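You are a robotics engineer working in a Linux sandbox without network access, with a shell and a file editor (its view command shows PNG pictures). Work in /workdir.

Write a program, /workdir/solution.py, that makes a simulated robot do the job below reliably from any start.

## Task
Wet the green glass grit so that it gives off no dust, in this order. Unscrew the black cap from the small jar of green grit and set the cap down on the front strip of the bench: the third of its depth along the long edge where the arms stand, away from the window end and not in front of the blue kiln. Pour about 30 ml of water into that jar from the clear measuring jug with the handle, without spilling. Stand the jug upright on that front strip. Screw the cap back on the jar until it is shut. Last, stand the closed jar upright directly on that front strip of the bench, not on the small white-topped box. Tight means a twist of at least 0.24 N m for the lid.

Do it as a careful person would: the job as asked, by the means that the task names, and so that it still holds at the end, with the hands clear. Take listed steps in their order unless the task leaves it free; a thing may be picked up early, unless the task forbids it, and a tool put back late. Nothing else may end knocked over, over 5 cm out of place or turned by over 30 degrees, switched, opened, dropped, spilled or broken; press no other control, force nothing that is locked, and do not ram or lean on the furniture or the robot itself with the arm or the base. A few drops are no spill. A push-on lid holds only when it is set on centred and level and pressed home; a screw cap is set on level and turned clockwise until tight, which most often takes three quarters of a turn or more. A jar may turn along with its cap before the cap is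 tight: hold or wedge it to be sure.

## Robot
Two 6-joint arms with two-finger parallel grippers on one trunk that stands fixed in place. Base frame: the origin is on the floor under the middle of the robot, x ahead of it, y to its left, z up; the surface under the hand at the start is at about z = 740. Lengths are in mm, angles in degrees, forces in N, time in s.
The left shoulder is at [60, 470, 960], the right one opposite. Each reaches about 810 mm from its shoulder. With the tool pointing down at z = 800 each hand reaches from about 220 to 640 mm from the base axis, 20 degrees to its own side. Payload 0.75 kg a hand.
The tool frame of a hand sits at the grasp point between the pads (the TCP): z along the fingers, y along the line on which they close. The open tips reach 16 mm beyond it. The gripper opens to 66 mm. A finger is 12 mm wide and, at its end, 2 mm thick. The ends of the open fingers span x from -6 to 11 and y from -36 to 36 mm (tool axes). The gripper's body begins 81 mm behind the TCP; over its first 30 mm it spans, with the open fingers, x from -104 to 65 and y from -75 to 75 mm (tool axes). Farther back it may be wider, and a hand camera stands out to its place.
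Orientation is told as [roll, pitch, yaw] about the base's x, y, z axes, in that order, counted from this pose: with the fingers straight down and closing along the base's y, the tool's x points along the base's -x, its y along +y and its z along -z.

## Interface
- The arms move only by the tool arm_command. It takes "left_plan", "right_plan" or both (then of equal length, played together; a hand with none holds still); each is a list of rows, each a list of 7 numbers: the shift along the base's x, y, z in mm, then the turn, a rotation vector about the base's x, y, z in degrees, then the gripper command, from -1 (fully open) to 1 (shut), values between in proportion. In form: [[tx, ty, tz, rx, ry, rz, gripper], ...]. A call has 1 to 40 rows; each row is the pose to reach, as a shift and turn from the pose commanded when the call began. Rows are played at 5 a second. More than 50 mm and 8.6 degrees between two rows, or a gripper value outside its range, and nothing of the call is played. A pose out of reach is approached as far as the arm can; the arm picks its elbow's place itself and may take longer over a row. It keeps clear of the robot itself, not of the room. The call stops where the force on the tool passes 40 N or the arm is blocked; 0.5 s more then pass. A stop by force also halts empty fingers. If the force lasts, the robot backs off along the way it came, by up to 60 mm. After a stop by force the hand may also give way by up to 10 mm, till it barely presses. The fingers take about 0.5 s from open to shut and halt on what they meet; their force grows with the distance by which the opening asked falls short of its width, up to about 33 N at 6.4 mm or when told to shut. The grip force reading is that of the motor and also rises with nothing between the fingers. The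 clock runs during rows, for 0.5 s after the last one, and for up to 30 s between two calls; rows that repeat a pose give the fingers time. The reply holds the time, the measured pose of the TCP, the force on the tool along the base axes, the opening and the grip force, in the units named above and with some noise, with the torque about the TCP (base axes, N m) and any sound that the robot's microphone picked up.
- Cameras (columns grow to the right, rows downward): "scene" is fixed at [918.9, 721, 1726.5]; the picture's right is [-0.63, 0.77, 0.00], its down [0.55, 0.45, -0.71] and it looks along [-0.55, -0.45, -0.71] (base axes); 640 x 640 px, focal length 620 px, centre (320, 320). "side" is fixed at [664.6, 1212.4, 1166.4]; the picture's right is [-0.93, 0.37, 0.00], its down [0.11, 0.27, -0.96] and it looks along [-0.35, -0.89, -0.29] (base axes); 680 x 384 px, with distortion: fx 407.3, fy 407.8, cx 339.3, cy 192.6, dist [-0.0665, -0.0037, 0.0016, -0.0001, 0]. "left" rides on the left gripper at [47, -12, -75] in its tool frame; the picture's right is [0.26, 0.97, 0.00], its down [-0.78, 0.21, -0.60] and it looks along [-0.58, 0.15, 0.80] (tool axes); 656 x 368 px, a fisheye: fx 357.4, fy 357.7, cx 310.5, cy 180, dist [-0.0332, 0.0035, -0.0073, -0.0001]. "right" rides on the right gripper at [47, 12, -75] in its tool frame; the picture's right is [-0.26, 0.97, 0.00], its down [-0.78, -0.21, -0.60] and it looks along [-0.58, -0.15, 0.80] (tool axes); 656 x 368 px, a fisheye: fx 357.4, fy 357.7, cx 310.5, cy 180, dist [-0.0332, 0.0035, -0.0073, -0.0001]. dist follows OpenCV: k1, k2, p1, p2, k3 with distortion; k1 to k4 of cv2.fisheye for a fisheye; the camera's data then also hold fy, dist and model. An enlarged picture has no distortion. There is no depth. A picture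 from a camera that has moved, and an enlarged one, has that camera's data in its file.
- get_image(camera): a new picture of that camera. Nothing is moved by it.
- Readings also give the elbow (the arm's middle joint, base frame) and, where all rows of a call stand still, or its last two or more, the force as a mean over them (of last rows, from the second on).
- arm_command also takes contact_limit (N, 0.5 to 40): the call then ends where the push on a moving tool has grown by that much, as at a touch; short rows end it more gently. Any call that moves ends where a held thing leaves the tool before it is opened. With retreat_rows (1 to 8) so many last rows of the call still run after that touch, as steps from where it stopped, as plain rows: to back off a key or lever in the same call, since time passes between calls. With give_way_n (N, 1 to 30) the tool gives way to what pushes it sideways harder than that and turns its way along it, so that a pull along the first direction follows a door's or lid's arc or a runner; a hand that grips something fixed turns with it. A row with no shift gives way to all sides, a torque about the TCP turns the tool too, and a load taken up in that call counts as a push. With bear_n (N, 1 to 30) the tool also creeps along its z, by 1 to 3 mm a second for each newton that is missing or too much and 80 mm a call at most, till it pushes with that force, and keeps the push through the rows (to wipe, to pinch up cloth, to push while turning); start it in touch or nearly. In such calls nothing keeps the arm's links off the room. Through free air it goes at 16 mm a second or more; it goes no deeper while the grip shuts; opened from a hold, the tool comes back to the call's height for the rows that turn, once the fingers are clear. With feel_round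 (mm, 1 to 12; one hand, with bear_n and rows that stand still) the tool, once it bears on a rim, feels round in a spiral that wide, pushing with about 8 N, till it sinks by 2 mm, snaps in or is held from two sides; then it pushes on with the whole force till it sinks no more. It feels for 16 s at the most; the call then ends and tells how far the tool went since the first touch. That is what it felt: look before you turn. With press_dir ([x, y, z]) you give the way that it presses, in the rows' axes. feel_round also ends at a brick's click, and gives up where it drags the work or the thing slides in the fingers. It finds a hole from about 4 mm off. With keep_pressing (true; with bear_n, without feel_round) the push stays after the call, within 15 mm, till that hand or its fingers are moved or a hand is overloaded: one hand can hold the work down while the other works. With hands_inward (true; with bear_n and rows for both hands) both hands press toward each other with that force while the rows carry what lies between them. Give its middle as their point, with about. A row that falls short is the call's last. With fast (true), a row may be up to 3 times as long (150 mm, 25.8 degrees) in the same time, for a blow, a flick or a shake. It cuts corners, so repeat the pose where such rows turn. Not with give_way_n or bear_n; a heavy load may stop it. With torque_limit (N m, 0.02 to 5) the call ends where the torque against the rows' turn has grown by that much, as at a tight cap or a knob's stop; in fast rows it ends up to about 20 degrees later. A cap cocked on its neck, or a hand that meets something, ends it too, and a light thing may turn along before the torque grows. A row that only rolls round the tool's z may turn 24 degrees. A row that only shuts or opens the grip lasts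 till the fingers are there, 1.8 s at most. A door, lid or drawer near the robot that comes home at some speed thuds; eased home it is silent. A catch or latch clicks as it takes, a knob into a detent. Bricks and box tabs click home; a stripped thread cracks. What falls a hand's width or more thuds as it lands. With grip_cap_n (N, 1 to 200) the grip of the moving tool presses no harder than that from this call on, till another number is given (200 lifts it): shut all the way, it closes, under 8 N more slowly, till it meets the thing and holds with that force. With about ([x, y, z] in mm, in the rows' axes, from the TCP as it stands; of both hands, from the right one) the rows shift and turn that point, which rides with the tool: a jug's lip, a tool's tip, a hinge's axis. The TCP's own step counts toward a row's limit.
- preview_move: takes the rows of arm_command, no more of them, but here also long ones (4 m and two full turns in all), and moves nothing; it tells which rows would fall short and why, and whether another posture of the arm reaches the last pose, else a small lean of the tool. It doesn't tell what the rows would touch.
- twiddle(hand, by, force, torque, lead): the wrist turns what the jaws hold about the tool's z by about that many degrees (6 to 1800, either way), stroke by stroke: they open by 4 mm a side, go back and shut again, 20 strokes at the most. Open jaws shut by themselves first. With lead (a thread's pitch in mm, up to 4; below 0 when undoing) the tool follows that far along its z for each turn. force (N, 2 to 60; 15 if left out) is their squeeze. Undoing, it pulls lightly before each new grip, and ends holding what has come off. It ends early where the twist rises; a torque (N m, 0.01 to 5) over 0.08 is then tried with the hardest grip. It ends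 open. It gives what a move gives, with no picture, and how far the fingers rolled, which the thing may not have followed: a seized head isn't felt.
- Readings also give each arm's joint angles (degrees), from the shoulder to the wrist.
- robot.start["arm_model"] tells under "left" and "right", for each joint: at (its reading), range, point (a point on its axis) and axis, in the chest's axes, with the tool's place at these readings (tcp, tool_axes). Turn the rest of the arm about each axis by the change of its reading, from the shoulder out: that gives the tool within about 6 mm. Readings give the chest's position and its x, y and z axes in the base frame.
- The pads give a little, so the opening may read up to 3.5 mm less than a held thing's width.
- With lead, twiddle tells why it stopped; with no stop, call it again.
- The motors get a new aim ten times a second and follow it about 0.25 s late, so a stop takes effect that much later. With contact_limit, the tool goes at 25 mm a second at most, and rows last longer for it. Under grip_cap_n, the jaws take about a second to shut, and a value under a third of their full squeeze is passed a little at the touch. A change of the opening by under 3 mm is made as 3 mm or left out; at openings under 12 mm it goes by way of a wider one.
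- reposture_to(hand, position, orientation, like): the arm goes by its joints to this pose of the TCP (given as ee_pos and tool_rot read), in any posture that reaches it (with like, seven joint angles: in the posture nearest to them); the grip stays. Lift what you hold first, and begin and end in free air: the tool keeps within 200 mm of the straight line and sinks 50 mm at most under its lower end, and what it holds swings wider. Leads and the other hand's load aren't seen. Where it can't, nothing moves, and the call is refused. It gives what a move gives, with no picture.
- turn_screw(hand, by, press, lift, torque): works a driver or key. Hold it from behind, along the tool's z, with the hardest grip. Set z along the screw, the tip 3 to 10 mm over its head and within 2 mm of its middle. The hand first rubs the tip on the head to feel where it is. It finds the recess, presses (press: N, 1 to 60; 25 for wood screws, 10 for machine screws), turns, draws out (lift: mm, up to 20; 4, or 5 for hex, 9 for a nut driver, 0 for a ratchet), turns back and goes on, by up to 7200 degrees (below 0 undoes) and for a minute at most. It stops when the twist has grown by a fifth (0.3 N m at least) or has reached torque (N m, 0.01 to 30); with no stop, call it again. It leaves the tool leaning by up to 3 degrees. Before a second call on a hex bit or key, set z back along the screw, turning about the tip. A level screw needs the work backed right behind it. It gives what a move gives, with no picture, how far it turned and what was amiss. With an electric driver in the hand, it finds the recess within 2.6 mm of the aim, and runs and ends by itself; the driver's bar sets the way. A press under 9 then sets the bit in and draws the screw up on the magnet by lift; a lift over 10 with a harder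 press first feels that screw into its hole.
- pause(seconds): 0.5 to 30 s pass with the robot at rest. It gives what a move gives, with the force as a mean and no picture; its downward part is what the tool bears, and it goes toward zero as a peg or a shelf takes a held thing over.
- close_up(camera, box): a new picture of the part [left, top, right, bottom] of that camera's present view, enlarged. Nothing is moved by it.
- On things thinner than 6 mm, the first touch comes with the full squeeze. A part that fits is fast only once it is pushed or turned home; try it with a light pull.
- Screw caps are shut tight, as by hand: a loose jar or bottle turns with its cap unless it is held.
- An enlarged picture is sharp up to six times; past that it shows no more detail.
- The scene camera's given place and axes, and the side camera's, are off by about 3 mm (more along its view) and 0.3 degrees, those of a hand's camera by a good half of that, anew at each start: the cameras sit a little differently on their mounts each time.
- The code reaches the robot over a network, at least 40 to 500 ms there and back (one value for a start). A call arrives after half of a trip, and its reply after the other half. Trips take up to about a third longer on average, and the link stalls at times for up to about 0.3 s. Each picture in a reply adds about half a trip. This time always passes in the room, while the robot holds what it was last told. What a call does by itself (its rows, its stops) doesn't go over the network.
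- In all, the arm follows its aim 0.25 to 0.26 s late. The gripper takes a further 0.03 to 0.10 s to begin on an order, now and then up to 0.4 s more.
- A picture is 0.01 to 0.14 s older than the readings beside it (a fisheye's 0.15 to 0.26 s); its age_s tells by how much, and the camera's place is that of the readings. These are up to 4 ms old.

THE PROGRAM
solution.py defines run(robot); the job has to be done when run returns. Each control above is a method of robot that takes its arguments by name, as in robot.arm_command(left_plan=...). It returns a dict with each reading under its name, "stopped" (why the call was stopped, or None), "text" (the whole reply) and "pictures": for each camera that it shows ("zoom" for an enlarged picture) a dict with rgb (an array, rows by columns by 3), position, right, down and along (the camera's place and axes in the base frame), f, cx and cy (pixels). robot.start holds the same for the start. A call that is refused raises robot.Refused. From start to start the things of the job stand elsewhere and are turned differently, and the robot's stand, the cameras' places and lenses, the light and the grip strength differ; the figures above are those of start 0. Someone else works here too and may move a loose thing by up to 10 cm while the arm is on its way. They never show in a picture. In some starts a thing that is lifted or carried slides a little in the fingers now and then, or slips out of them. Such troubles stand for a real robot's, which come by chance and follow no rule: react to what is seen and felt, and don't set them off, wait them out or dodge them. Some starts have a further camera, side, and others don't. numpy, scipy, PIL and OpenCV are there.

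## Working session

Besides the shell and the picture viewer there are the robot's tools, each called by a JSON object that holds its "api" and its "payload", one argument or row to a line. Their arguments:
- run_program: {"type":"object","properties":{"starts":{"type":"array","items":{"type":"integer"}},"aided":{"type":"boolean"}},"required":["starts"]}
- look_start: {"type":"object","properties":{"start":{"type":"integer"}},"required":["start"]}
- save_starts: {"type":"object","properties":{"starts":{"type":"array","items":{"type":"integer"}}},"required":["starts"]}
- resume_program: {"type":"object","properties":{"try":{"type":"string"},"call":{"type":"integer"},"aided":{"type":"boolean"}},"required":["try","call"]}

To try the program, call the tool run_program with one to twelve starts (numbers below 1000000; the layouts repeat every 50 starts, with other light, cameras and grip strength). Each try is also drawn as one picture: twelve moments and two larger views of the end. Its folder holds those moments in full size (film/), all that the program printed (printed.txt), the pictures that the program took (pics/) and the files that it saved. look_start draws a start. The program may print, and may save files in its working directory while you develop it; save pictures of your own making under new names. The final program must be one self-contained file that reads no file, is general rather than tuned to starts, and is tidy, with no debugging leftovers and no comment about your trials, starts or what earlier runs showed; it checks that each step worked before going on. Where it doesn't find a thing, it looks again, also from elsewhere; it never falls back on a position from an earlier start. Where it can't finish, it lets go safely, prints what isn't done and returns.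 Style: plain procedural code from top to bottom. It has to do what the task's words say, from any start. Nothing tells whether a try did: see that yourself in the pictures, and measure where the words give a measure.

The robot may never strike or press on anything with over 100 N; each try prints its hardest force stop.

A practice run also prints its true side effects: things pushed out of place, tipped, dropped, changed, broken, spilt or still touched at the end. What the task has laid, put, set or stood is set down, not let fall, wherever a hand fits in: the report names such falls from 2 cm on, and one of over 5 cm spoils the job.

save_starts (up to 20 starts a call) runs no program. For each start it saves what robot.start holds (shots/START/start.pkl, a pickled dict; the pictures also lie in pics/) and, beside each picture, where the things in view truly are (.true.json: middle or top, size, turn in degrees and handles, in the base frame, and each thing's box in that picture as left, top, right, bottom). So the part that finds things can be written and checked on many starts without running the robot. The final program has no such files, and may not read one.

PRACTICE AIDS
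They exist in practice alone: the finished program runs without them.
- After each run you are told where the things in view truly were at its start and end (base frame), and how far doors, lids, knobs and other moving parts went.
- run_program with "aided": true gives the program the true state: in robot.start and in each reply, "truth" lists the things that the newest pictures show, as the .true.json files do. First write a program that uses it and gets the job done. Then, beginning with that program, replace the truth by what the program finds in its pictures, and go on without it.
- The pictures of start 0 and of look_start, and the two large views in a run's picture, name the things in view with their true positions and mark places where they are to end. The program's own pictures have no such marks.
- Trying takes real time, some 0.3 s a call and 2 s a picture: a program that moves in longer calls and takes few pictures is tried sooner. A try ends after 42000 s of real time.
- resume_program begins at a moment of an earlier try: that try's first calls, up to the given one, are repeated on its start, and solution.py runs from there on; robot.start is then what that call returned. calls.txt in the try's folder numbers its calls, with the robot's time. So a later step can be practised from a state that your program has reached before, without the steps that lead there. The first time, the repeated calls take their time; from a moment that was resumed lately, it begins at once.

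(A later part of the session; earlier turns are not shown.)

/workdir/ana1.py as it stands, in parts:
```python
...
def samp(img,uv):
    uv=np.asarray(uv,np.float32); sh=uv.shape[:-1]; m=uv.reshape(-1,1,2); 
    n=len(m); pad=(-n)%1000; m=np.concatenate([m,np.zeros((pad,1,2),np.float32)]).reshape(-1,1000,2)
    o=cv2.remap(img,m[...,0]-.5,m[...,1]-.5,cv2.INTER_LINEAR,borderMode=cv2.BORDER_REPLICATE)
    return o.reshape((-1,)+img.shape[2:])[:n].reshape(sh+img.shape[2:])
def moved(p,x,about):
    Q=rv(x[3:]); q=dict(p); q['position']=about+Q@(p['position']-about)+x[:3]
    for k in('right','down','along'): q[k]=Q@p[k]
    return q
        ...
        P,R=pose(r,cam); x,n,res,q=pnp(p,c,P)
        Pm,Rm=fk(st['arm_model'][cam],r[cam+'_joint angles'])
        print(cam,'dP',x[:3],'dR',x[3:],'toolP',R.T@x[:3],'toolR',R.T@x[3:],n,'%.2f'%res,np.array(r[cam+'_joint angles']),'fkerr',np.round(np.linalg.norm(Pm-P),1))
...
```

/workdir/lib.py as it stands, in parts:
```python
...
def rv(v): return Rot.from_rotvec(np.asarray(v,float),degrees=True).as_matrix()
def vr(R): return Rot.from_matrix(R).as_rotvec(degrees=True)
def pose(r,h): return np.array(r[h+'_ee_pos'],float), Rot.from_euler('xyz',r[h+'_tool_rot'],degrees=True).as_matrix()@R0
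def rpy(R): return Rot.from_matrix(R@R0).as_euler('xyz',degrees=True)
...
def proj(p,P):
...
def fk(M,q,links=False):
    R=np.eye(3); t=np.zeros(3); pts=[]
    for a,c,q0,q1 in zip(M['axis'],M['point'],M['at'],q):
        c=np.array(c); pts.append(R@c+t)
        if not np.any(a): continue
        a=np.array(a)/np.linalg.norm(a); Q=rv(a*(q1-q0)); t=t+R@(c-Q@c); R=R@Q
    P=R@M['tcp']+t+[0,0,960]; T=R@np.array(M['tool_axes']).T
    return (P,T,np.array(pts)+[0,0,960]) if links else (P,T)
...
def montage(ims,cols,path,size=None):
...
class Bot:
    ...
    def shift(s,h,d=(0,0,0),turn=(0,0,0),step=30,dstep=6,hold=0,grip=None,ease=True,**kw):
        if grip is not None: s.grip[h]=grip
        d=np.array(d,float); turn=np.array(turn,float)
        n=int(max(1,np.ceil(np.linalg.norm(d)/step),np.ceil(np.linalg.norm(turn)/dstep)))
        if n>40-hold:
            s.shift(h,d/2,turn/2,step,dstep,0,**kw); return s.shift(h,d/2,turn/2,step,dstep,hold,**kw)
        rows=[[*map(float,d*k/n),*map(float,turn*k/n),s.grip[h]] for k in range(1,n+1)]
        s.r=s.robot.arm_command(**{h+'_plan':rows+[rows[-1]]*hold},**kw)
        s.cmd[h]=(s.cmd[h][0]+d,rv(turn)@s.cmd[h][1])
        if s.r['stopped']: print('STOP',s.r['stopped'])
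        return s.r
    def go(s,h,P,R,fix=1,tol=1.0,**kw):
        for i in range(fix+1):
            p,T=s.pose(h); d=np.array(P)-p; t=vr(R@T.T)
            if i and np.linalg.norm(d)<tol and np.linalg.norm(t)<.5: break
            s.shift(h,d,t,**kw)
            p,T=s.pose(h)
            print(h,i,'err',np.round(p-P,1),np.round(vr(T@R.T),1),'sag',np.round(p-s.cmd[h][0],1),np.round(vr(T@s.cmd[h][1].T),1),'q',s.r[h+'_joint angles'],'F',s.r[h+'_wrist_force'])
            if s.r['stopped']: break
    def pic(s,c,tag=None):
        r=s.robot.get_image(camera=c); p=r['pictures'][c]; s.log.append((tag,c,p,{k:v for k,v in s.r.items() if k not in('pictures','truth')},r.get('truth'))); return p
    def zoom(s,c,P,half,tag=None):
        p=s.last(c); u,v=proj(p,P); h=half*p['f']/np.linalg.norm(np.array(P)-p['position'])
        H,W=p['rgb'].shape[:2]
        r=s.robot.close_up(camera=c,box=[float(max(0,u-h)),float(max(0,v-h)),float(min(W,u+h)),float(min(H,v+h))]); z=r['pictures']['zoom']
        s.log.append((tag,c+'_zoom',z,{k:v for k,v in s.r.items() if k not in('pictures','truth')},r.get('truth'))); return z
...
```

{"api": "run_program", "payload": {
  "starts": [14,20,29],
  "aided": true
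}}

```text
start 14: the program ran to its end; ended at 2 s after 3 calls; force stops 0; side effects: none; picture: runs/006_start14/film.png
truly, at the start (base frame, mm): green frit jar middle [380.0, -150.0, 842.0], turned -90.0 degrees; lid middle [380.0, -150.0, 876.0], turned -90.0 degrees; bench front strip top [400.0, 150.0, 740.0], turned -90.0 degrees; measuring jug middle [422.0, 109.0, 812.0], turned -178.0 degrees; dark lens box middle [380.0, -150.0, 773.0], turned -90.0 degrees; lid middle [635.0, -145.0, 810.0], turned -90.0 degrees; ultraviolet hand lamp middle [555.0, -27.0, 754.0], turned -90.0 degrees; quench jar middle [625.0, -230.0, 790.0], turned -90.0 degrees
truly, at the end (base frame, mm): green frit jar middle [380.0, -150.0, 842.0], turned -90.0 degrees; lid middle [380.0, -150.0, 876.0], turned -90.0 degrees; bench front strip top [400.0, 150.0, 740.0], turned -90.0 degrees; measuring jug middle [422.0, 109.0, 812.0], turned -178.0 degrees; dark lens box middle [380.0, -150.0, 773.0], turned -90.0 degrees; lid middle [635.0, -145.0, 810.0], turned -90.0 degrees; ultraviolet hand lamp middle [555.0, -27.0, 754.0], turned -90.0 degrees; quench jar middle [625.0, -230.0, 790.0], turned -90.0 degrees
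truly, parts that move: ultraviolet lamp slider slides from 0 (shut) to 8 (open) mm: -0 at the start, -0 to -0 on the way, -0 at the end

start 20: the program ran to its end; ended at 2 s after 3 calls; force stops 0; side effects: none; picture: runs/006_start20/film.png
truly, at the start (base frame, mm): green frit jar middle [380.0, -200.0, 842.0], turned -90.0 degrees; lid middle [380.0, -200.0, 876.0], turned -90.0 degrees; bench front strip top [400.0, 100.0, 740.0], turned -90.0 degrees; measuring jug middle [367.0, 46.0, 812.0], turned -64.0 degrees; dark lens box middle [380.0, -200.0, 773.0], turned -90.0 degrees; lid middle [635.0, -195.0, 810.0], turned -90.0 degrees; quench jar middle [625.0, -280.0, 790.0], turned -90.0 degrees; scrap glass tin middle [600.0, -385.0, 770.0], turned -90.0 degrees; sea green rod end middle [592.0, -385.0, 747.0], turned -92.0 degrees; coral rod end middle [608.0, -385.0, 747.0], turned -84.0 degrees; coral frit jar middle [635.0, -195.0, 776.0], turned -90.0 degrees; white rod end middle [624.0, -385.0, 747.0], turned -76.0 degrees; lid middle [650.0, -130.0, 810.0], turned -90.0 degrees; ultraviolet lamp slider middle [555.0, -79.0, 769.0], slid to -0.0 (shut 0.0, open 8.0); ultraviolet hand lamp middle [555.0, -77.0, 754.0], turned -90.0 degrees; cobalt frit jar middle [650.0, -130.0, 776.0], turned -90.0 degrees
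truly, at the end (base frame, mm): green frit jar middle [380.0, -200.0, 842.0], turned -90.0 degrees; lid middle [380.0, -200.0, 876.0], turned -90.0 degrees; bench front strip top [400.0, 100.0, 740.0], turned -90.0 degrees; measuring jug middle [367.0, 46.0, 812.0], turned -64.0 degrees; dark lens box middle [380.0, -200.0, 773.0], turned -90.0 degrees; lid middle [635.0, -195.0, 810.0], turned -90.0 degrees; quench jar middle [625.0, -280.0, 790.0], turned -90.0 degrees; scrap glass tin middle [600.0, -385.0, 770.0], turned -90.0 degrees; sea green rod end middle [592.0, -385.0, 747.0], turned -92.0 degrees; coral rod end middle [608.0, -385.0, 747.0], turned -84.0 degrees; coral frit jar middle [635.0, -195.0, 776.0], turned -90.0 degrees; white rod end middle [624.0, -385.0, 747.0], turned -76.0 degrees; lid middle [650.0, -130.0, 810.0], turned -90.0 degrees; ultraviolet lamp slider middle [555.0, -79.0, 769.0], slid to -0.0 (shut 0.0, open 8.0); ultraviolet hand lamp middle [555.0, -77.0, 754.0], turned -90.0 degrees; cobalt frit jar middle [650.0, -130.0, 776.0], turned -90.0 degrees
truly, parts that move: ultraviolet lamp slider slides from 0 (shut) to 8 (open) mm: -0 at the start, -0 to -0 on the way, -0 at the end

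start 29: the program ran to its end; ended at 1 s after 3 calls; force stops 0; side effects: none; picture: runs/006_start29/film.png
truly, at the start (base frame, mm): green frit jar middle [330.0, -200.0, 842.0], turned -90.0 degrees; lid middle [330.0, -200.0, 876.0], turned -90.0 degrees; bench front strip top [350.0, 100.0, 740.0], turned -90.0 degrees; measuring jug middle [335.0, 60.0, 812.0], turned -107.0 degrees; dark lens box middle [330.0, -200.0, 773.0], turned -90.0 degrees; quench jar middle [575.0, -280.0, 790.0], turned -90.0 degrees; scrap glass tin middle [550.0, -385.0, 770.0], turned -90.0 degrees; lid middle [585.0, -195.0, 810.0], turned -90.0 degrees; cobalt rod end middle [526.0, -385.0, 747.0], turned -100.0 degrees; sea green rod end middle [542.0, -385.0, 747.0], turned -92.0 degrees; coral rod end middle [558.0, -385.0, 747.0], turned -84.0 degrees; white rod end middle [574.0, -385.0, 747.0], turned -76.0 degrees; coral frit jar middle [585.0, -195.0, 776.0], turned -90.0 degrees; kiln door middle [610.0, -634.0, 918.0], turned to 0.0 degrees (shut 0.0, open 92.0); ultraviolet lamp slider middle [505.0, -79.0, 769.0], slid to -0.0 (shut 0.0, open 8.0); lid middle [600.0, -130.0, 810.0], turned -90.0 degrees
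truly, at the end (base frame, mm): green frit jar middle [330.0, -200.0, 842.0], turned -90.0 degrees; lid middle [330.0, -200.0, 876.0], turned -90.0 degrees; bench front strip top [350.0, 100.0, 740.0], turned -90.0 degrees; measuring jug middle [335.0, 60.0, 812.0], turned -107.0 degrees; dark lens box middle [330.0, -200.0, 773.0], turned -90.0 degrees; quench jar middle [575.0, -280.0, 790.0], turned -90.0 degrees; scrap glass tin middle [550.0, -385.0, 770.0], turned -90.0 degrees; lid middle [585.0, -195.0, 810.0], turned -90.0 degrees; cobalt rod end middle [526.0, -385.0, 747.0], turned -100.0 degrees; sea green rod end middle [542.0, -385.0, 747.0], turned -92.0 degrees; coral rod end middle [558.0, -385.0, 747.0], turned -84.0 degrees; white rod end middle [574.0, -385.0, 747.0], turned -76.0 degrees; coral frit jar middle [585.0, -195.0, 776.0], turned -90.0 degrees; kiln door middle [610.0, -634.0, 918.0], turned to 0.0 degrees (shut 0.0, open 92.0); ultraviolet lamp slider middle [505.0, -79.0, 769.0], slid to -0.0 (shut 0.0, open 8.0); lid middle [600.0, -130.0, 810.0], turned -90.0 degrees
truly, parts that move: kiln door turns from 0 (shut) to 92 (open) degrees: 0 at the start, 0 to 0 on the way, 0 at the end; ultraviolet lamp slider slides from 0 (shut) to 8 (open) mm: -0 at the start, -0 to -0 on the way, -0 at the end
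```

```bash
cd /workdir; python3 -c "
from lib import *
import glob
f=sorted(glob.glob('runs/006_*/pics/00[123]_zoom.png'))
montage(f,3,'view/a.png',size=640)
"
```

```text
(no output)
```

View /workdir/view/a.png

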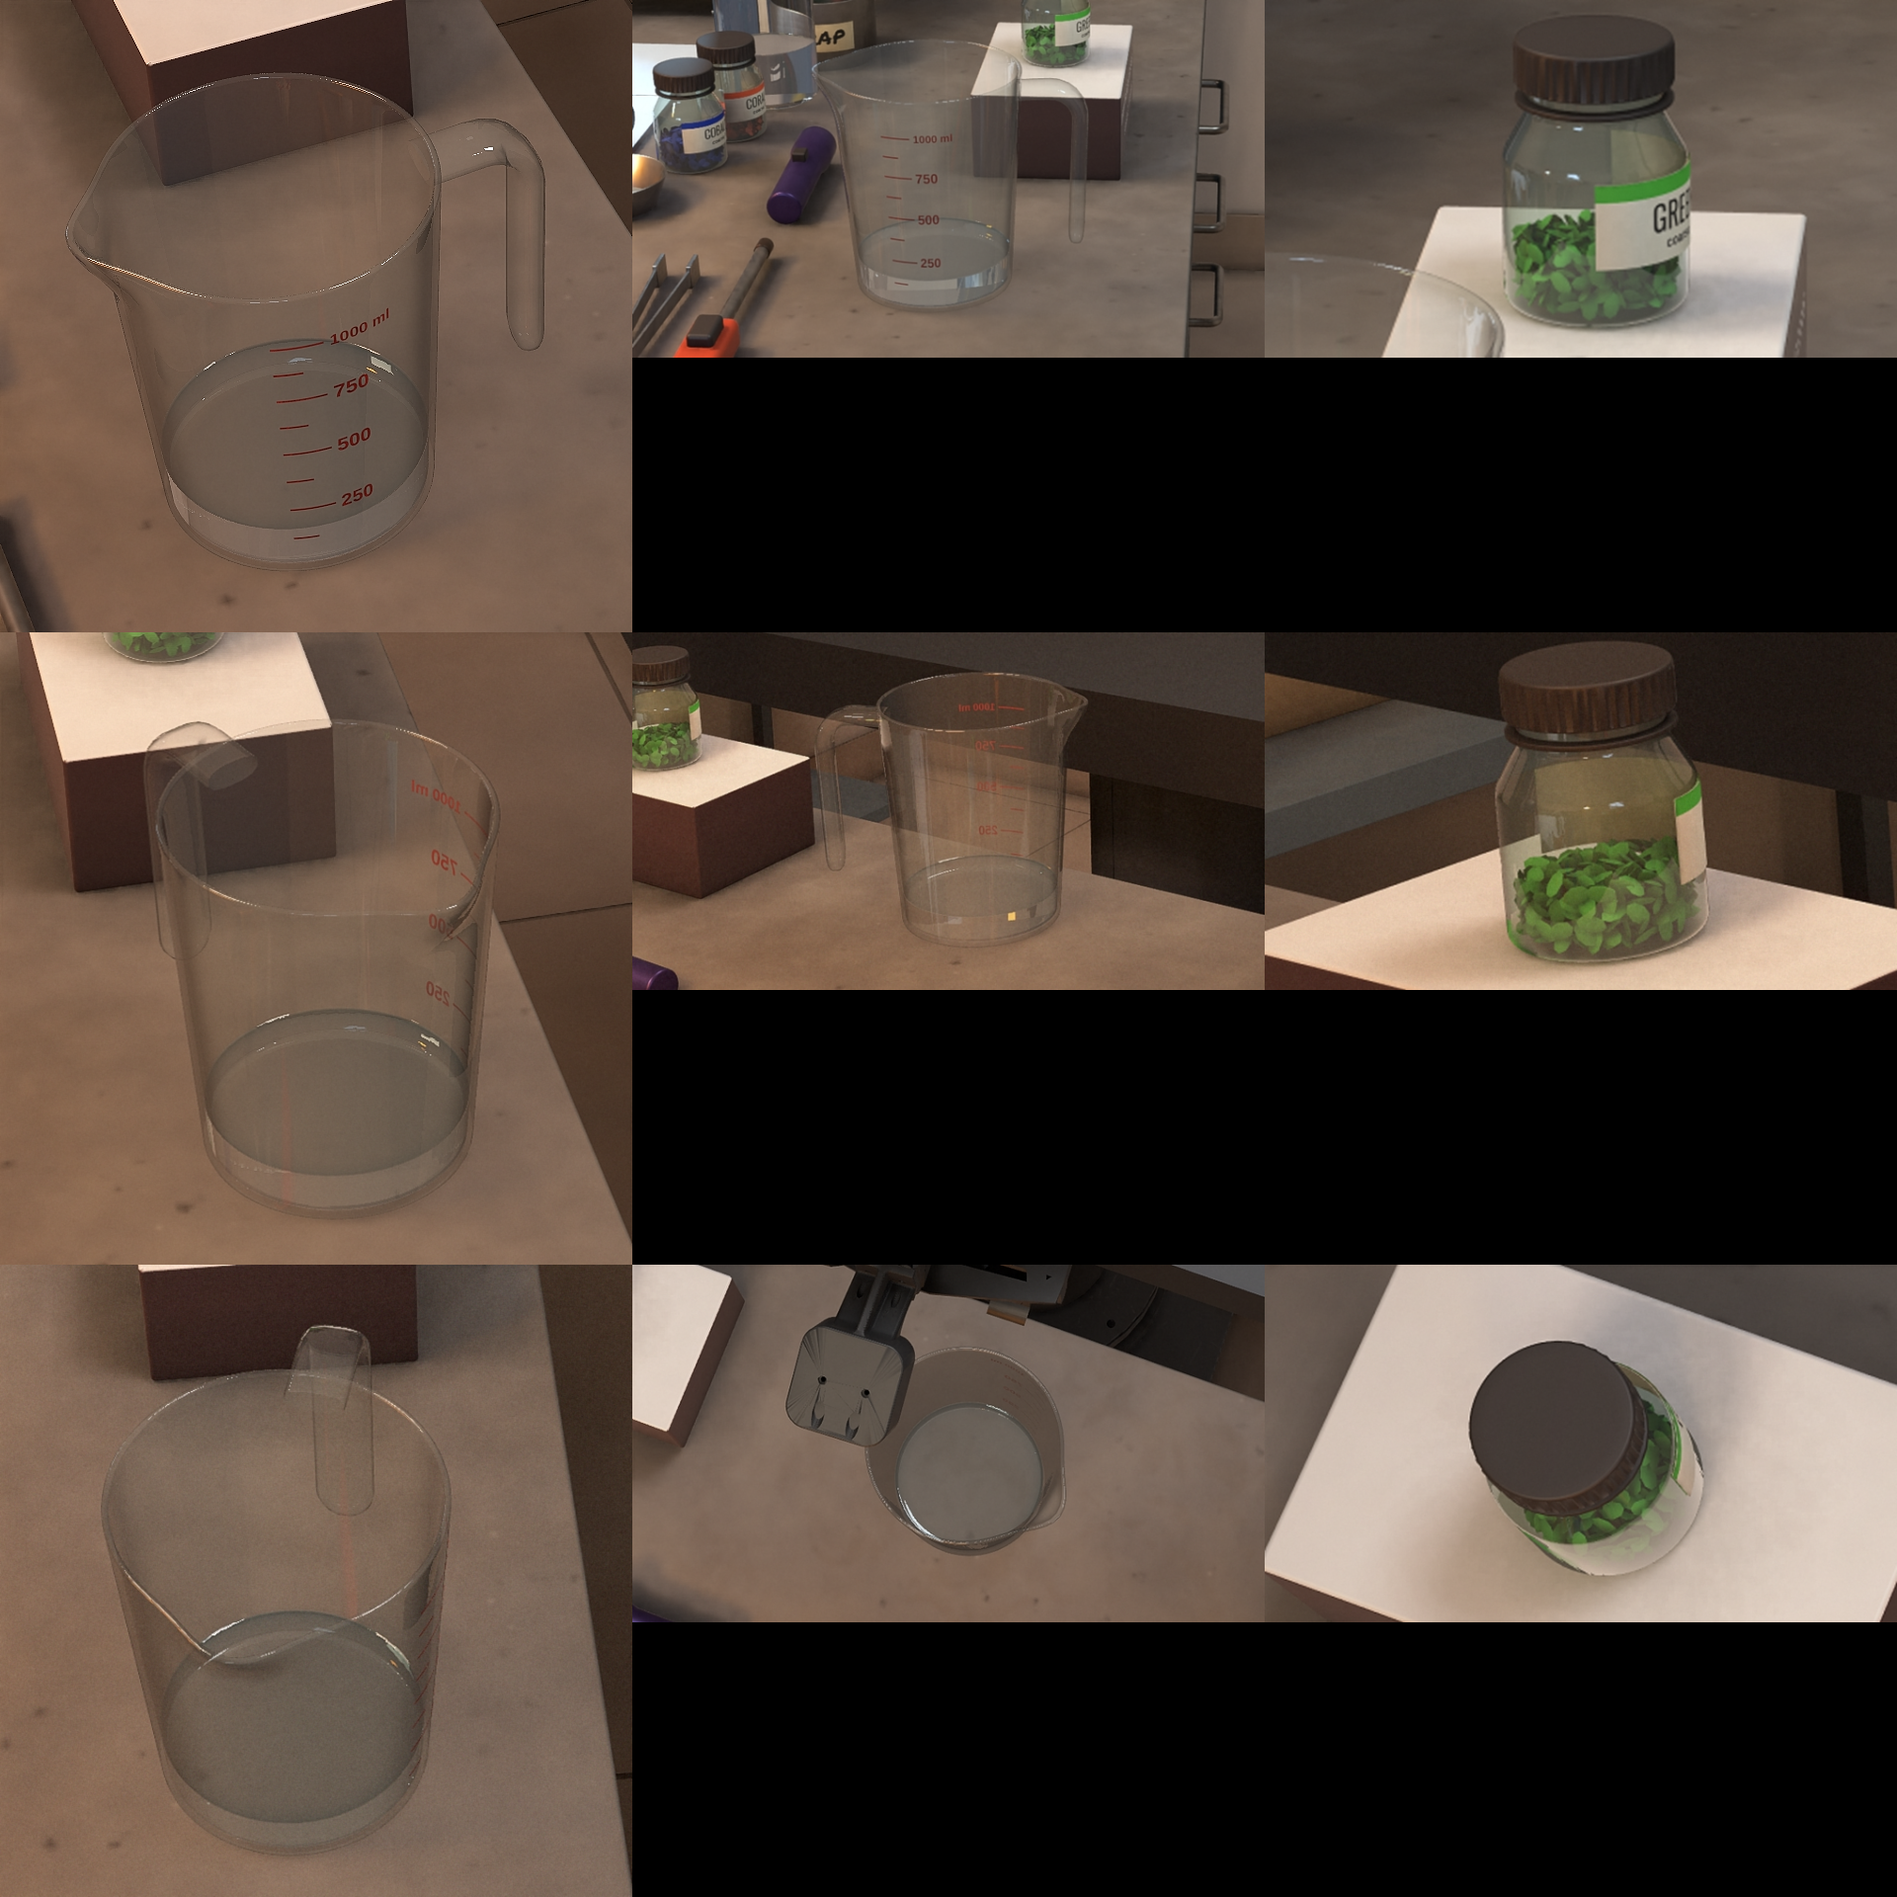

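```bash
cd /workdir; cat > vis.py <<'EOF'
from lib import *
from ana1 import samp, moved
def field(p,blur=1.0):
    g=cv2.GaussianBlur(np.log(p['rgb'].astype(np.float32)+15),(0,0),.9)
    gx,gy=cv2.Sobel(g,-1,1,0),cv2.Sobel(g,-1,0,1)
    xx,yy,xy=(gx*gx).sum(2),(gy*gy).sum(2),(gx*gy).sum(2)
    n=xx+yy+5*np.median(xx+yy)+1e-6
    return cv2.GaussianBlur(np.dstack([(xx-yy)/n,2*xy/n]),(0,0),blur)
def normals(p,P,T):
    uv=proj(p,P); t=proj(p,P+.3*T)-uv; t/=np.linalg.norm(t,axis=-1,keepdims=True)+1e-9
    return uv,np.stack([t[...,1],-t[...,0]],-1)
def resp(F,uv,n):
    f=samp(F,uv); return f[...,0]*(n[...,0]**2-n[...,1]**2)+f[...,1]*2*n[...,0]*n[...,1]
def fit(pics,model,x,reaches=(12,6,3,2),prior=None):
    Fs=[field(p) for p in pics]
    for reach in reaches:
        obs=[]
        for i,(p,F) in enumerate(zip(pics,Fs)):
            P,T=model(x,i); uv,n=normals(p,P,T); s=np.arange(-reach,reach+.01,.25)
            r=resp(F,uv[:,None]+n[:,None]*s[:,None],n[:,None])
            k=(r*np.exp(-.5*(s/reach)**2)).argmax(1); w=np.clip(r[np.arange(len(k)),k]-.1,0,1)
            obs.append((uv+n*s[k][:,None],n,w))
        def f(x):
            o=[((proj(p,model(x,i)[0])-e)*n).sum(1)*w**.5 for i,(p,(e,n,w)) in enumerate(zip(pics,obs))]
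            return np.concatenate(o+([prior(x)] if prior else []))
        x=least_squares(f,x,loss='cauchy',f_scale=reach/4).x
    return x
def draw(p,P,col=(0,255,0),im=None):
    im=p['rgb'][...,::-1].copy() if im is None else im
    for u,v in proj(p,P).reshape(-1,2):
        if 0<=u<im.shape[1] and 0<=v<im.shape[0]: im[int(v),int(u)]=col; im[int(v),max(0,int(u)-1)]=col
    return im
def ring(r,z,a):
    return np.c_[r*np.cos(a),r*np.sin(a),z+0*a],np.c_[-np.sin(a),np.cos(a),0*a]
EOF
cat > ana3.py <<'EOF'
from vis import *
import pickle
np.set_printoptions(precision=1,suppress=True,linewidth=200)
ims=[]
for s,views in ((14,(0,1)),(20,(0,1)),(29,(0,1))):
    st,log=pickle.load(open(f'runs/006_start{s}/log.pkl','rb')); J=[t for t in st['truth'] if t['name']=='measuring jug'][0]
    Q=rv([0,0,J['yaw']]); c=np.array([*J['centre'][:2],740])-Q@[14,0,0]
    for v in views:
        p=log[v][2]
        def model(x,i,full=False):
            a=np.radians(np.linspace(-125,125,70)); P1,T1=ring(x[2],144.3,a)
            P2,T2=ring(x[4],x[3],np.radians(np.arange(0,360,6.)))
            P=np.vstack([P1,P2]); T=np.vstack([T1,T2])
            return P@Q.T+c+x[0]*p['right']+x[1]*p['down'],T@Q.T
        F=field(p,2); best=max((resp(F,*normals(p,*model([a,b,59,z,51.5],0))).mean(),a,b,z) for a in range(-16,17) for b in range(-16,17) for z in (19,22,25,28))
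        x=fit([p],model,np.array([best[1],best[2],59,best[3],51.5]),(5,3,2)); print(s,v,best[0],x)
        o=c+x[0]*p['right']+x[1]*p['down']
        if (s,v)==(14,0):
            # orthographic resamples: rim plane and handle plane
            g=np.stack(np.meshgrid(np.arange(-80,110,.25),np.arange(-70,70,.25)),-1)
            im=samp(p['rgb'],proj(p,np.dstack([g,0*g[...,0]+144.3])@Q.T+o))[...,::-1].copy()
            for k in range(0,760,40): im[::4,k]=255
            for k in range(0,560,40): im[k,::4]=255
            ims.append(im)
        if (s,v)==(14,1):
            g=np.stack(np.meshgrid(np.arange(-80,110,.25),np.arange(150,0,-.25)),-1)
            im=samp(p['rgb'],proj(p,np.dstack([g[...,0],0*g[...,0],g[...,1]])@Q.T+o))[...,::-1].copy()
            im=np.clip((im.astype(float)-50)*2,0,255).astype(np.uint8)
            for k in range(0,760,40): im[::4,k]=255
            for k in range(0,600,40): im[k,::4]=255
            ims.append(im)
        if (s,v)==(14,0):
            A,Z=np.meshgrid(np.radians(np.arange(-150,-30,.25)),np.arange(150,0,-.25)); r=50.3+Z*9.7/145
            im=samp(p['rgb'],proj(p,np.dstack([r*np.cos(A),r*np.sin(A),Z])@Q.T+o))[...,::-1].copy()
            for k in range(0,480,40): im[::4,k]=255
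            for k in range(0,600,40): im[k,::4]=255
            ims.append(im)
            p=log[2][2]
    if s==14:
        p=log[2][2]; g=np.stack(np.meshgrid(np.arange(-50,50,1/6),np.arange(90,-10,-1/6)),-1)
        im=samp(p['rgb'],proj(p,np.array([380,-150,806])+g[...,:1]*p['right']+g[...,1:]*[0,0,1]))[...,::-1].copy()
        for k in range(0,600,60): im[::4,k]=255; im[k,::4]=255
        ims.append(im)
montage(ims,2,'view/a.png')
EOF
python3 ana3.py
```

```text
14 0 0.5311745327349091 [ 1.6  2.2 59.6 18.5 51.9]
14 1 0.3444694691897866 [ 2.4 -1.7 59.2 21.7 49.6]
20 0 0.44251515097818894 [-1.5  4.9 58.8 19.  51. ]
20 1 0.4032376764809763 [ 4.2 -1.8 58.7 18.5 51.4]
29 0 0.36075880996535664 [-6.6  6.2 59.2 21.3 50.9]
29 1 0.5414964974447906 [ 1.4  5.9 58.4 15.  50.7]
```

View /workdir/view/a.png

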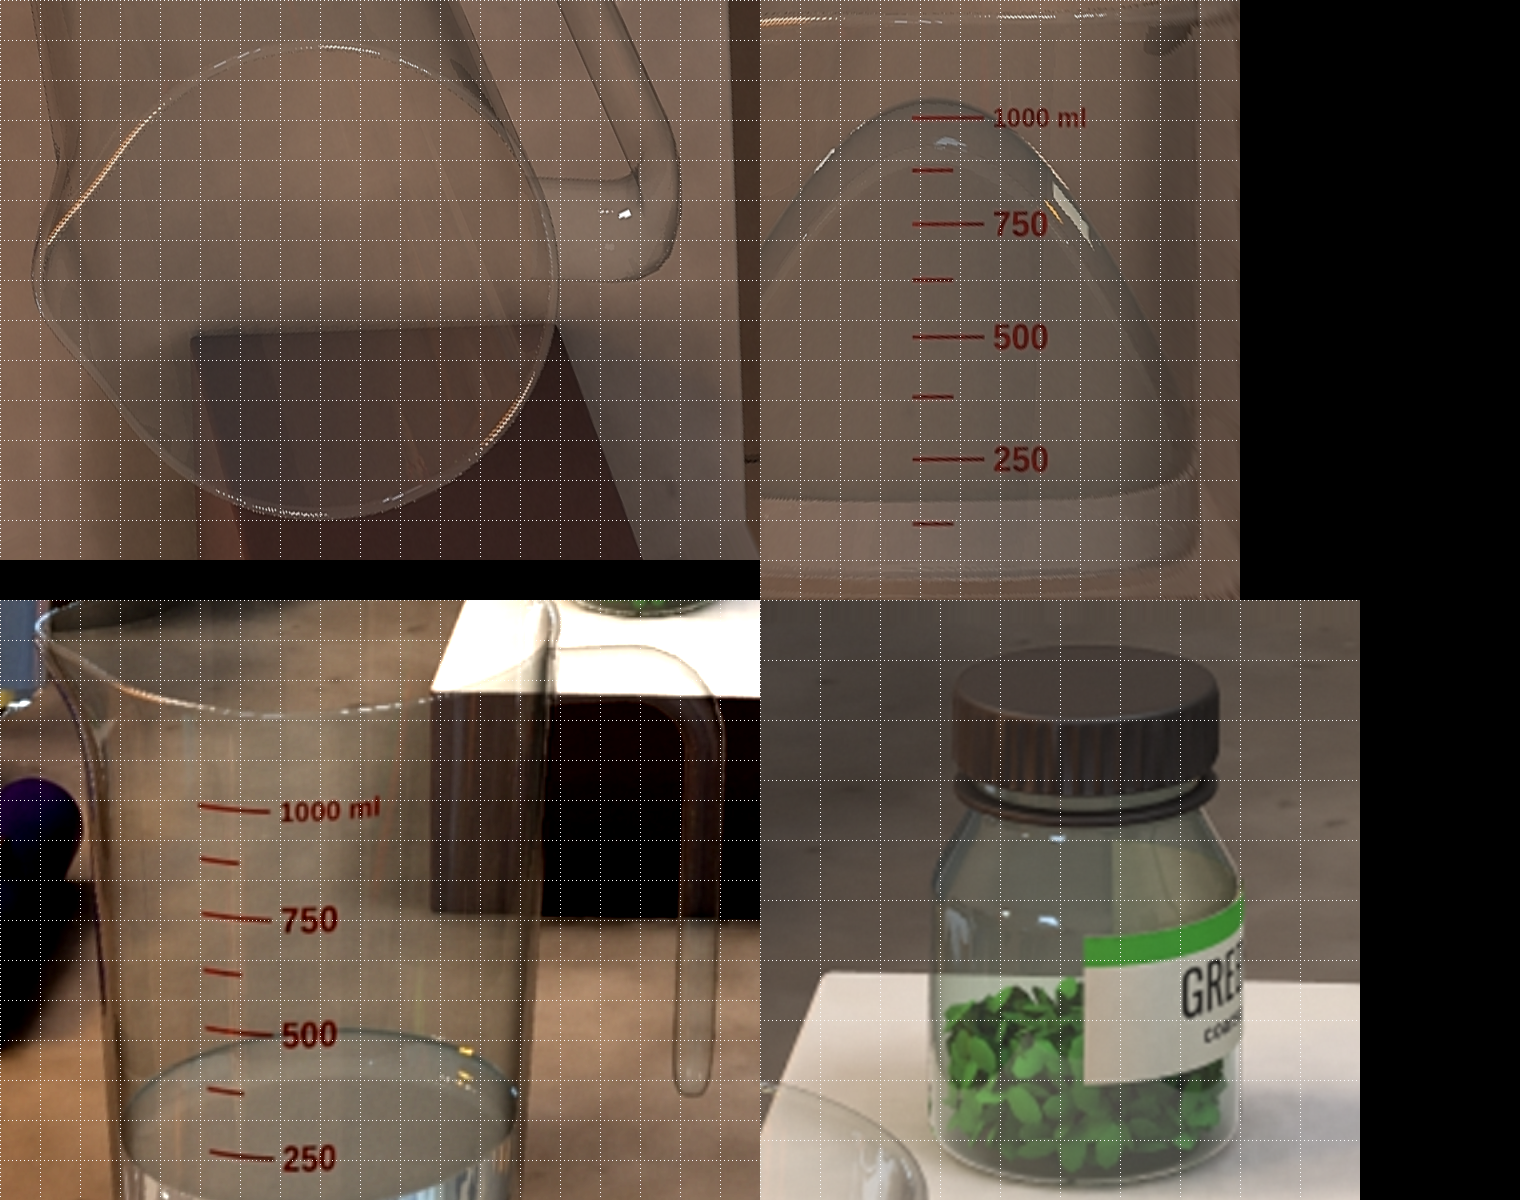

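```bash
cd /workdir
cat > core.py <<'EOF'
import cv2
import numpy as np
from scipy.optimize import least_squares
from scipy.spatial.transform import Rotation

UP = np.array([0., 0., 1.])
DOWNWARD = np.diag([-1., 1., -1.])
JOINTS = [0, 1, 3, 4, 5, 6]
BENCH = 740.
BOX_TOP = BENCH + 66
S = {}
LOG = []


def turn(vector):
    return Rotation.from_rotvec(np.array(vector, float), degrees=True).as_matrix()


def rotvec(matrix):
    return Rotation.from_matrix(matrix).as_rotvec(degrees=True)


def norm(v):
    return float(np.linalg.norm(v))


def heading(degrees):
    return np.array([np.cos(np.radians(degrees)), np.sin(np.radians(degrees)), 0.])


def bearing(v):
    return float(np.degrees(np.arctan2(v[1], v[0])))


def aim(course, dip, roll=0.):
    return turn([0, 0, course]) @ turn([0, dip - 90, 0]) @ DOWNWARD @ turn([0, 0, roll])


def forward(hand, q, errors=None):
    model = S['model'][hand]
    if errors is not None:
        q = q + errors[:6]
    steps = Rotation.from_rotvec(model['axis'] * (q - model['at'])[:, None], degrees=True).as_matrix()
    R, t = np.eye(3), np.zeros(3)
    for step, point in zip(steps, model['point']):
        t = t + R @ (point - step @ point)
        R = R @ step
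    P, R = R @ model['tcp'] + t, R @ model['tool']
    if errors is not None:
        P = P + R @ errors[6:9] + errors[9:]
    return P, R


def joints(hand):
    return np.array(S['now'][hand + '_joint angles'])[JOINTS]


def read_pose(hand):
    now = S['now']
    return (np.array(now[hand + '_ee_pos']),
            Rotation.from_euler('xyz', now[hand + '_tool_rot'], degrees=True).as_matrix() @ DOWNWARD)


def pose(hand):
    q = joints(hand)
    (P, R), (P0, R0), (P1, R1) = read_pose(hand), forward(hand, q), forward(hand, q, S['errors'][hand])
    return P + P1 - P0, R1 @ R0.T @ R


def inverse(hand, P, R, seed=None, free=None, like=None):
    low, high = S['model'][hand]['range'].T + np.array([[5.], [-5.]])
    seed = np.clip(joints(hand) if seed is None else seed, low + .1, high - .1)

    def miss(q):
        p, r = forward(hand, q, S['errors'][hand])
        twist = rotvec(r @ R.T)
        if free is not None:
            twist = twist - free * (twist @ free) * .999
        return np.r_[p - P, 4 * twist, [] if like is None else .05 * (q[3] - like)]
    fit = least_squares(miss, seed, bounds=(low, high), xtol=1e-5, max_nfev=60)
    return fit.x, norm(fit.fun[:6])


def call(control, **arguments):
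    reply = getattr(S['robot'], control)(**arguments)
    if 'left_ee_pos' in reply:
        S['now'] = reply
    if 'truth' in reply:
        S['truth'] = {t['name']: t for t in reply['truth'][::-1]}
    if control not in ('get_image', 'close_up'):
        std = ('left_', 'right_', 'chest', 't:')
        extra = [l for l in reply['text'].split('\n') if not l.startswith(std) and 'joints allow' not in l]
        if extra or reply['stopped']:
            print('   >>', control, reply['stopped'], extra)
    S['calls'] += 1
    return reply


def play(hand, path, still=0, **options):
    P0, R0 = read_pose(hand)
    rows = [[*map(float, P - P0), *map(float, rotvec(R @ R0.T)), S['grip'][hand]] for P, R in path]
    return call('arm_command', **{hand + '_plan': rows + rows[-1:] * still}, **options)


def line(hand, q, step=25., swing=5.):
    (P0, R0), (P1, R1) = read_pose(hand), forward(hand, q)
    Pq, Rq = forward(hand, joints(hand))
    twist = rotvec(R1 @ R0.T)
    n = int(min(38, max(1, np.ceil(norm(P1 - P0) / step), np.ceil(norm(twist) / swing))))
    return [(P0 + (P1 - P0) * k / n, turn(twist * k / n) @ R0) for k in range(1, n + 1)]


def arc(hand, q, step=35., swing=6.):
    q0 = joints(hand)
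    fine = [forward(hand, q0 + (q - q0) * s) for s in np.linspace(0, 1, 21)]
    n = max(max(norm(a[0] - b[0]) / step, norm(rotvec(a[1] @ b[1].T)) / swing) for a, b in zip(fine, fine[1:]))
    n = int(np.ceil(20 * n + .01))
    return [forward(hand, q0 + (q - q0) * k / n) for k in range(1, n + 1)]


def show(hand, tag='', P=None, R=None):
    p, r = pose(hand)
    now = S['now']
    print('%3d %5.1f %s %s' % (S['calls'], now['t'], hand[0], tag), np.round(p, 1),
          '' if P is None else 'err %s %s' % (np.round(p - P, 1), np.round(rotvec(r @ R.T), 1)),
          'q', joints(hand), 'F', now[hand + '_wrist_force'], now[hand + '_wrist_torque'], 'o', now[hand + '_opening'])


def travel(hand, q):
    while True:
        path = arc(hand, q)
        reply = play(hand, path[:38])
        show(hand, 'travel')
        if len(path) <= 38 or reply['stopped']:
            return reply


def move(hand, P, R, within=2., tries=3, step=25., swing=5., free=None, like=None, **options):
    for k in range(tries):
        q, miss = inverse(hand, P, R, free=free, like=like)
        if miss > 2: print('  miss', miss)
        reply = play(hand, line(hand, q, step, swing), **options)
        show(hand, 'move', P, R)
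        if reply['stopped'] or norm(pose(hand)[0] - P) < within:
            break
    return reply


def fingers(hand, opening, rows=3, **options):
    S['grip'][hand] = float(np.clip(1 - opening / 33, -1, 1))
    call('arm_command', **{hand + '_plan': [[0, 0, 0, 0, 0, 0, S['grip'][hand]]] * rows}, **options)
    show(hand, 'fingers')
    return S['now'][hand + '_opening']


def project(picture, points):
    d = (points - picture['position']) @ np.array([picture['right'], picture['down'], picture['along']]).T
    x, y, z = d[..., 0], d[..., 1], d[..., 2]
    if picture.get('model') == 'fisheye':
        r, k = np.hypot(x, y) + 1e-9, picture['dist']
        t = np.minimum(np.arctan2(r, z), 1.4)
        scale = t * (1 + k[0] * t ** 2 + k[1] * t ** 4 + k[2] * t ** 6 + k[3] * t ** 8) / r
    else:
        scale = 1 / np.maximum(z, 1.)
    return np.stack([picture['cx'] + picture['f'] * x * scale,
                     picture['cy'] + picture.get('fy', picture['f']) * y * scale], -1)


def sample(image, uv):
    flat = uv.reshape(-1, 2).astype(np.float32) - .5
    grid = np.resize(flat, (len(flat) // 1024 + 1, 1024, 2))
    values = cv2.remap(image, grid, None, cv2.INTER_LINEAR, borderMode=cv2.BORDER_REPLICATE)
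    return values.reshape((-1,) + image.shape[2:])[:len(flat)].reshape(uv.shape[:-1] + image.shape[2:])


def shifted(picture, shift, R, about):
    return dict(picture, position=about + shift + R @ (picture['position'] - about),
                **{axis: R @ picture[axis] for axis in ('right', 'down', 'along')})


def corrected(hand, picture):
    (P0, R0), (P1, R1) = read_pose(hand), pose(hand)
    return shifted(picture, P1 - P0, R1 @ R0.T, P0)


def keep(tag, camera, picture):
    LOG.append(dict(tag=tag, camera=camera, call=S['calls'], picture=picture, truth=S.get('truth'), errors=dict(S['errors']), box=S.get('box'),
                    now={k: v for k, v in S['now'].items() if k not in ('pictures', 'truth')}, poses={h: pose(h) for h in ('left', 'right')}))


def look(camera, tag=''):
    picture = call('get_image', camera=camera)['pictures'][camera]
    picture = corrected(camera, picture) if camera in S['model'] else picture
    S['view'][camera] = picture
    keep(tag, camera, picture)
    return picture


def zoom(camera, point, radius, tag=''):
    view = S['view'][camera]
    if camera in S['model']:
        P, R = pose(camera)
        view = dict(view, position=P + R @ S['mount'][camera][0], **dict(zip(('right', 'down', 'along'), S['mount'][camera][1] @ R.T)))
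    size = np.array(view['rgb'].shape[1::-1])
    half = radius * view['f'] / norm(point - view['position'])
    middle = np.clip(project(view, point), 10, size - 10)
    box = np.r_[np.maximum(middle - half, 0), np.minimum(middle + half, size)]
    picture = call('close_up', camera=camera, box=box.tolist())['pictures']['zoom']
    picture = corrected(camera, picture) if camera in S['model'] else picture
    keep(tag, camera + '_zoom', picture)
    return picture


def box_outline(box):
    t = np.linspace(-.92, .92, 24)
    points = [[55 * s, 85 * a, 0] for s in (1, -1) for a in t] + [[55 * a, 85 * s, 0] for s in (1, -1) for a in t]
    outward = np.repeat([[1., 0, 0], [-1, 0, 0], [0, 1, 0], [0, -1, 0]], len(t), 0)
    R = turn([0, 0, box[2]])
    return np.array(points) @ R.T + [box[0], box[1], BOX_TOP], outward @ R.T


def inside(picture, uv, margin=3):
    return ((uv > margin) & (uv < np.array(picture['rgb'].shape[1::-1]) - margin)).all(-1)


def sight_box(hand, picture, spread):
    points, outward = box_outline(S['box'])
    white = picture['rgb'].min(2).astype(np.float32)
    soft = cv2.GaussianBlur(white, (0, 0), 2)
    tcp = pose(hand)[0]
    camera = lambda x: shifted(picture, x[:3], turn(x[3:]), tcp)
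    offsets = np.arange(-spread, spread + .1, .75)
    shifts = np.stack(np.meshgrid(offsets, offsets), -1).reshape(-1, 1, 2) * picture['f'] / 57.3
    best = (-1e9, None)
    for roll in np.arange(-spread, spread + .1, 2.):
        view = shifted(picture, 0, turn(roll * picture['along']), picture['position'])
        score = np.minimum(sample(soft, project(view, points - 5 * outward) + shifts)
                           - sample(soft, project(view, points + 5 * outward) + shifts), 80).mean(1)
        if score.max() > best[0]:
            best = (score.max(), project(view, points) + shifts[score.argmax()])
    prior = lambda x: x * np.repeat([.02, .03], 3)
    x = least_squares(lambda x: np.r_[(project(camera(x), points) - best[1]).ravel() * .05, prior(x) * 3], np.zeros(6)).x
    for reach in (14, 7, 3, 2):
        view = camera(x)
        uv = project(view, points)
        along = project(view, points + np.cross(UP, outward)) - uv
        n = along[:, ::-1] * [1, -1] / np.linalg.norm(along, axis=1)[:, None]
        n *= np.sign(((project(view, points + outward) - uv) * n).sum(1))[:, None]
        s = np.arange(-reach, reach + .01, .25)
        profile = lambda d: sample(white, uv[:, None] + n[:, None] * (s + d)[:, None])
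        level = np.percentile(sample(white, project(view, points - 6 * outward)), 80)
        drop = (profile(-.8) - profile(.8)) * (profile(-3) > .72 * level) * (profile(2.5) < .93 * profile(-3))
        edge = uv + n * s[drop.argmax(1)][:, None]
        good = (drop.max(1) > .06 * level) & inside(picture, edge)
        miss = lambda x: ((project(camera(x), points) - edge) * n).sum(1)[good]
        fit = least_squares(lambda x: np.r_[miss(x), prior(x)], x, loss='cauchy', f_scale=reach / 4)
        x = fit.x
    good[good] = abs(miss(x)) < .8
    print('   box', hand, np.round(x, 1), good.reshape(4, -1).sum(1))
    if np.sort(good.reshape(4, -1).sum(1))[1] < 4 or good.sum() < 25:
        return None
    P, R = pose(hand)
    P0, R0 = forward(hand, joints(hand), S['errors'][hand])
    S['sights'][hand].append((joints(hand), P0 + x[:3], turn(x[3:]) @ R0))
    return camera(x)


def calibrate(hand):
    spread = np.array([.7, .7, .7, 3, 2, 5, 4, 4, 4, 6, 6, 4])
    sights = S['sights'][hand][-10:]

    def miss(errors):
        terms = [errors / spread]
        for k, (q, P, R) in enumerate(sights):
            p, r = forward(hand, q, errors)
            terms.append(np.r_[(p - P) / 2, rotvec(r @ R.T) / .4] * (4 if k == len(sights) - 1 else 1))
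        return np.concatenate(terms)
    S['errors'][hand] = least_squares(miss, S['errors'][hand]).x


def orient(hand, tag='orient'):
    picture = look(hand, tag)
    view = sight_box(hand, picture, 4 if S['sights'][hand] else 12)
    if view is not None:
        calibrate(hand)
    return view


def begin(robot):
    start = robot.start
    S.update(robot=robot, now=start, model={}, mount={}, view=dict(start['pictures']), calls=0, errors={}, sights={}, grip={})
    chest = np.array(start['chest position'])
    for hand, model in start['arm_model'].items():
        axis = np.array(model['axis'])[JOINTS]
        S['model'][hand] = dict(axis=axis / np.linalg.norm(axis, axis=1)[:, None], at=np.array(model['at'])[JOINTS],
                                point=np.array(model['point'])[JOINTS] + chest, range=np.array(model['range'])[JOINTS],
                                tcp=model['tcp'] + chest, tool=Rotation.from_matrix(np.array(model['tool_axes']).T).as_matrix())
        picture, (P, R) = start['pictures'][hand], read_pose(hand)
        S['mount'][hand] = (R.T @ (picture['position'] - P), np.array([picture[k] for k in ('right', 'down', 'along')]) @ R)
        S['errors'][hand], S['sights'][hand], S['grip'][hand] = np.zeros(12), [], -1.
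    if 'truth' in start:
        S['truth'] = {t['name']: t for t in start['truth'][::-1]}


def dev(body):
    import sys, pickle, traceback
    np.set_printoptions(precision=1, suppress=True, linewidth=250)
    out, sys.stdout = sys.stdout, open('out.txt', 'w')
    try:
        body()
    except Exception:
        traceback.print_exc(file=sys.stdout)
        traceback.print_exc(file=out)
    sys.stdout.flush(); sys.stdout = out
    pickle.dump(LOG, open('log.pkl', 'wb'))
    pickle.dump({k: v for k, v in S.items() if k != 'robot'}, open('state.pkl', 'wb'))
EOF
cat > solution.py <<'EOF'
import sys; sys.path.insert(0,'/workdir')
from core import *
def run(robot):
    begin(robot); dev(body)
def body():
    jar=np.array([*S['truth']['green frit jar']['centre'][:2],BOX_TOP]); S['box']=np.r_[jar[:2],0]
    sh={'left':np.array([60,470,0]),'right':np.array([60,-470,0])}
    cr=bearing(jar-sh['right']); cl=bearing(jar-sh['left'])
    move('right',jar+[0,0,230]-70*heading(cr),aim(cr,90),tries=1); orient('right')
    move('right',jar+[0,0,230]-150*heading(cr),aim(cr,70),tries=1); orient('right')
    R=aim(cl,22,180); G=jar+[0,0,37]
    q,m=inverse('left',G-90*R[:,2]+[0,0,120],R,seed=np.array([60,30,80,-25,-15,-155.]),free=UP,like=-25); print(q,m)
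    travel('left',q); orient('left')
    move('left',G-90*R[:,2]+[0,0,20],R,free=UP,like=-25); orient('left')
    R=aim(bearing(pose('left')[1][:,2]),22,180)
    move('left',G-45*R[:,2],R,free=UP,like=-25); orient('left')
    move('left',G,R,step=12,free=UP,like=-25); orient('left')
    fingers('left',0,rows=6)
    look('left')
    C=jar+[0,0,80]; Rr=aim(cr,90)
    move('right',C+[0,0,70],Rr); orient('right')
    move('right',C+[0,0,25],Rr); orient('right')
    move('right',C,Rr,step=10); orient('right')
    zoom('scene',C+[0,0,30],180); zoom('side',C+[0,0,30],150)
    fingers('right',0,rows=6)
    look('left'); look('right')
    for k in range(8):
        call('arm_command',right_plan=[[0,0,.15*i,0,0,10*i,1] for i in range(1,7)])
        show('right','turn'); show('left'); print(S['truth'].get('lid'),S['truth'].get('green frit jar'))
        if abs(joints('right')[5])>110: break
    look('right'); print(S['truth'].get('lid'),S['truth'].get('green frit jar'))
EOF
```

```text
(no output)
```

{"api": "run_program", "payload": {
  "starts": [0],
  "aided": true
}}

```text
start 0: the program ran to its end; ended at 41 s after 37 calls; force stops 0; side effects: frit jar green is still touched; frit jar green/cap is still touched; picture: runs/007_start0/film.png
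truly, at the start (base frame, mm): green frit jar middle [380.0, -100.0, 842.0], turned -90.0 degrees; lid middle [380.0, -100.0, 876.0], turned -90.0 degrees; bench front strip top [400.0, 200.0, 740.0], turned -90.0 degrees; measuring jug middle [354.0, 216.0, 812.0], turned -63.0 degrees; dark lens box middle [380.0, -100.0, 773.0], turned -90.0 degrees; ultraviolet lamp slider middle [555.0, 21.0, 769.0], slid to -0.0 (shut 0.0, open 8.0); ultraviolet hand lamp middle [555.0, 23.0, 754.0], turned -90.0 degrees
truly, at the end (base frame, mm): green frit jar middle [382.0, -100.0, 842.0], turned -88.0 degrees; lid middle [382.0, -101.0, 877.0], turned 30.0 degrees; bench front strip top [400.0, 200.0, 740.0], turned -90.0 degrees; measuring jug middle [354.0, 216.0, 812.0], turned -63.0 degrees; dark lens box middle [380.0, -100.0, 773.0], turned -90.0 degrees; ultraviolet lamp slider middle [555.0, 21.0, 769.0], slid to -0.0 (shut 0.0, open 8.0); ultraviolet hand lamp middle [555.0, 23.0, 754.0], turned -90.0 degrees; lid middle [635.0, -95.0, 810.0], turned -90.0 degrees; coral frit jar middle [635.0, -95.0, 776.0], turned -90.0 degrees; quench jar middle [625.0, -180.0, 790.0], turned -90.0 degrees; lid middle [650.0, -30.0, 810.0], turned -90.0 degrees; cobalt frit jar middle [650.0, -30.0, 776.0], turned -90.0 degrees; scrap glass tin middle [600.0, -285.0, 770.0], turned -90.0 degrees; frit dish middle [685.0, 55.0, 753.0], turned -90.0 degrees; lighter button middle [555.0, 287.0, 761.0], slid to -0.0 (shut 0.0, open 6.0); tweezer arm middle [612.0, 253.0, 748.0], turned to -0.0 degrees (shut 0.0, open 5.0)
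truly, parts that move: ultraviolet lamp slider slides from 0 (shut) to 8 (open) mm: -0 at the start, -0 to -0 on the way, -0 at the end; lighter button slides from 0 (shut) to 6 (open) mm: -0 at the start, -0 to -0 on the way, -0 at the end; tweezer arm turns from 0 (shut) to 5 (open) degrees: -0 at the start, -0 to -0 on the way, -0 at the end
```

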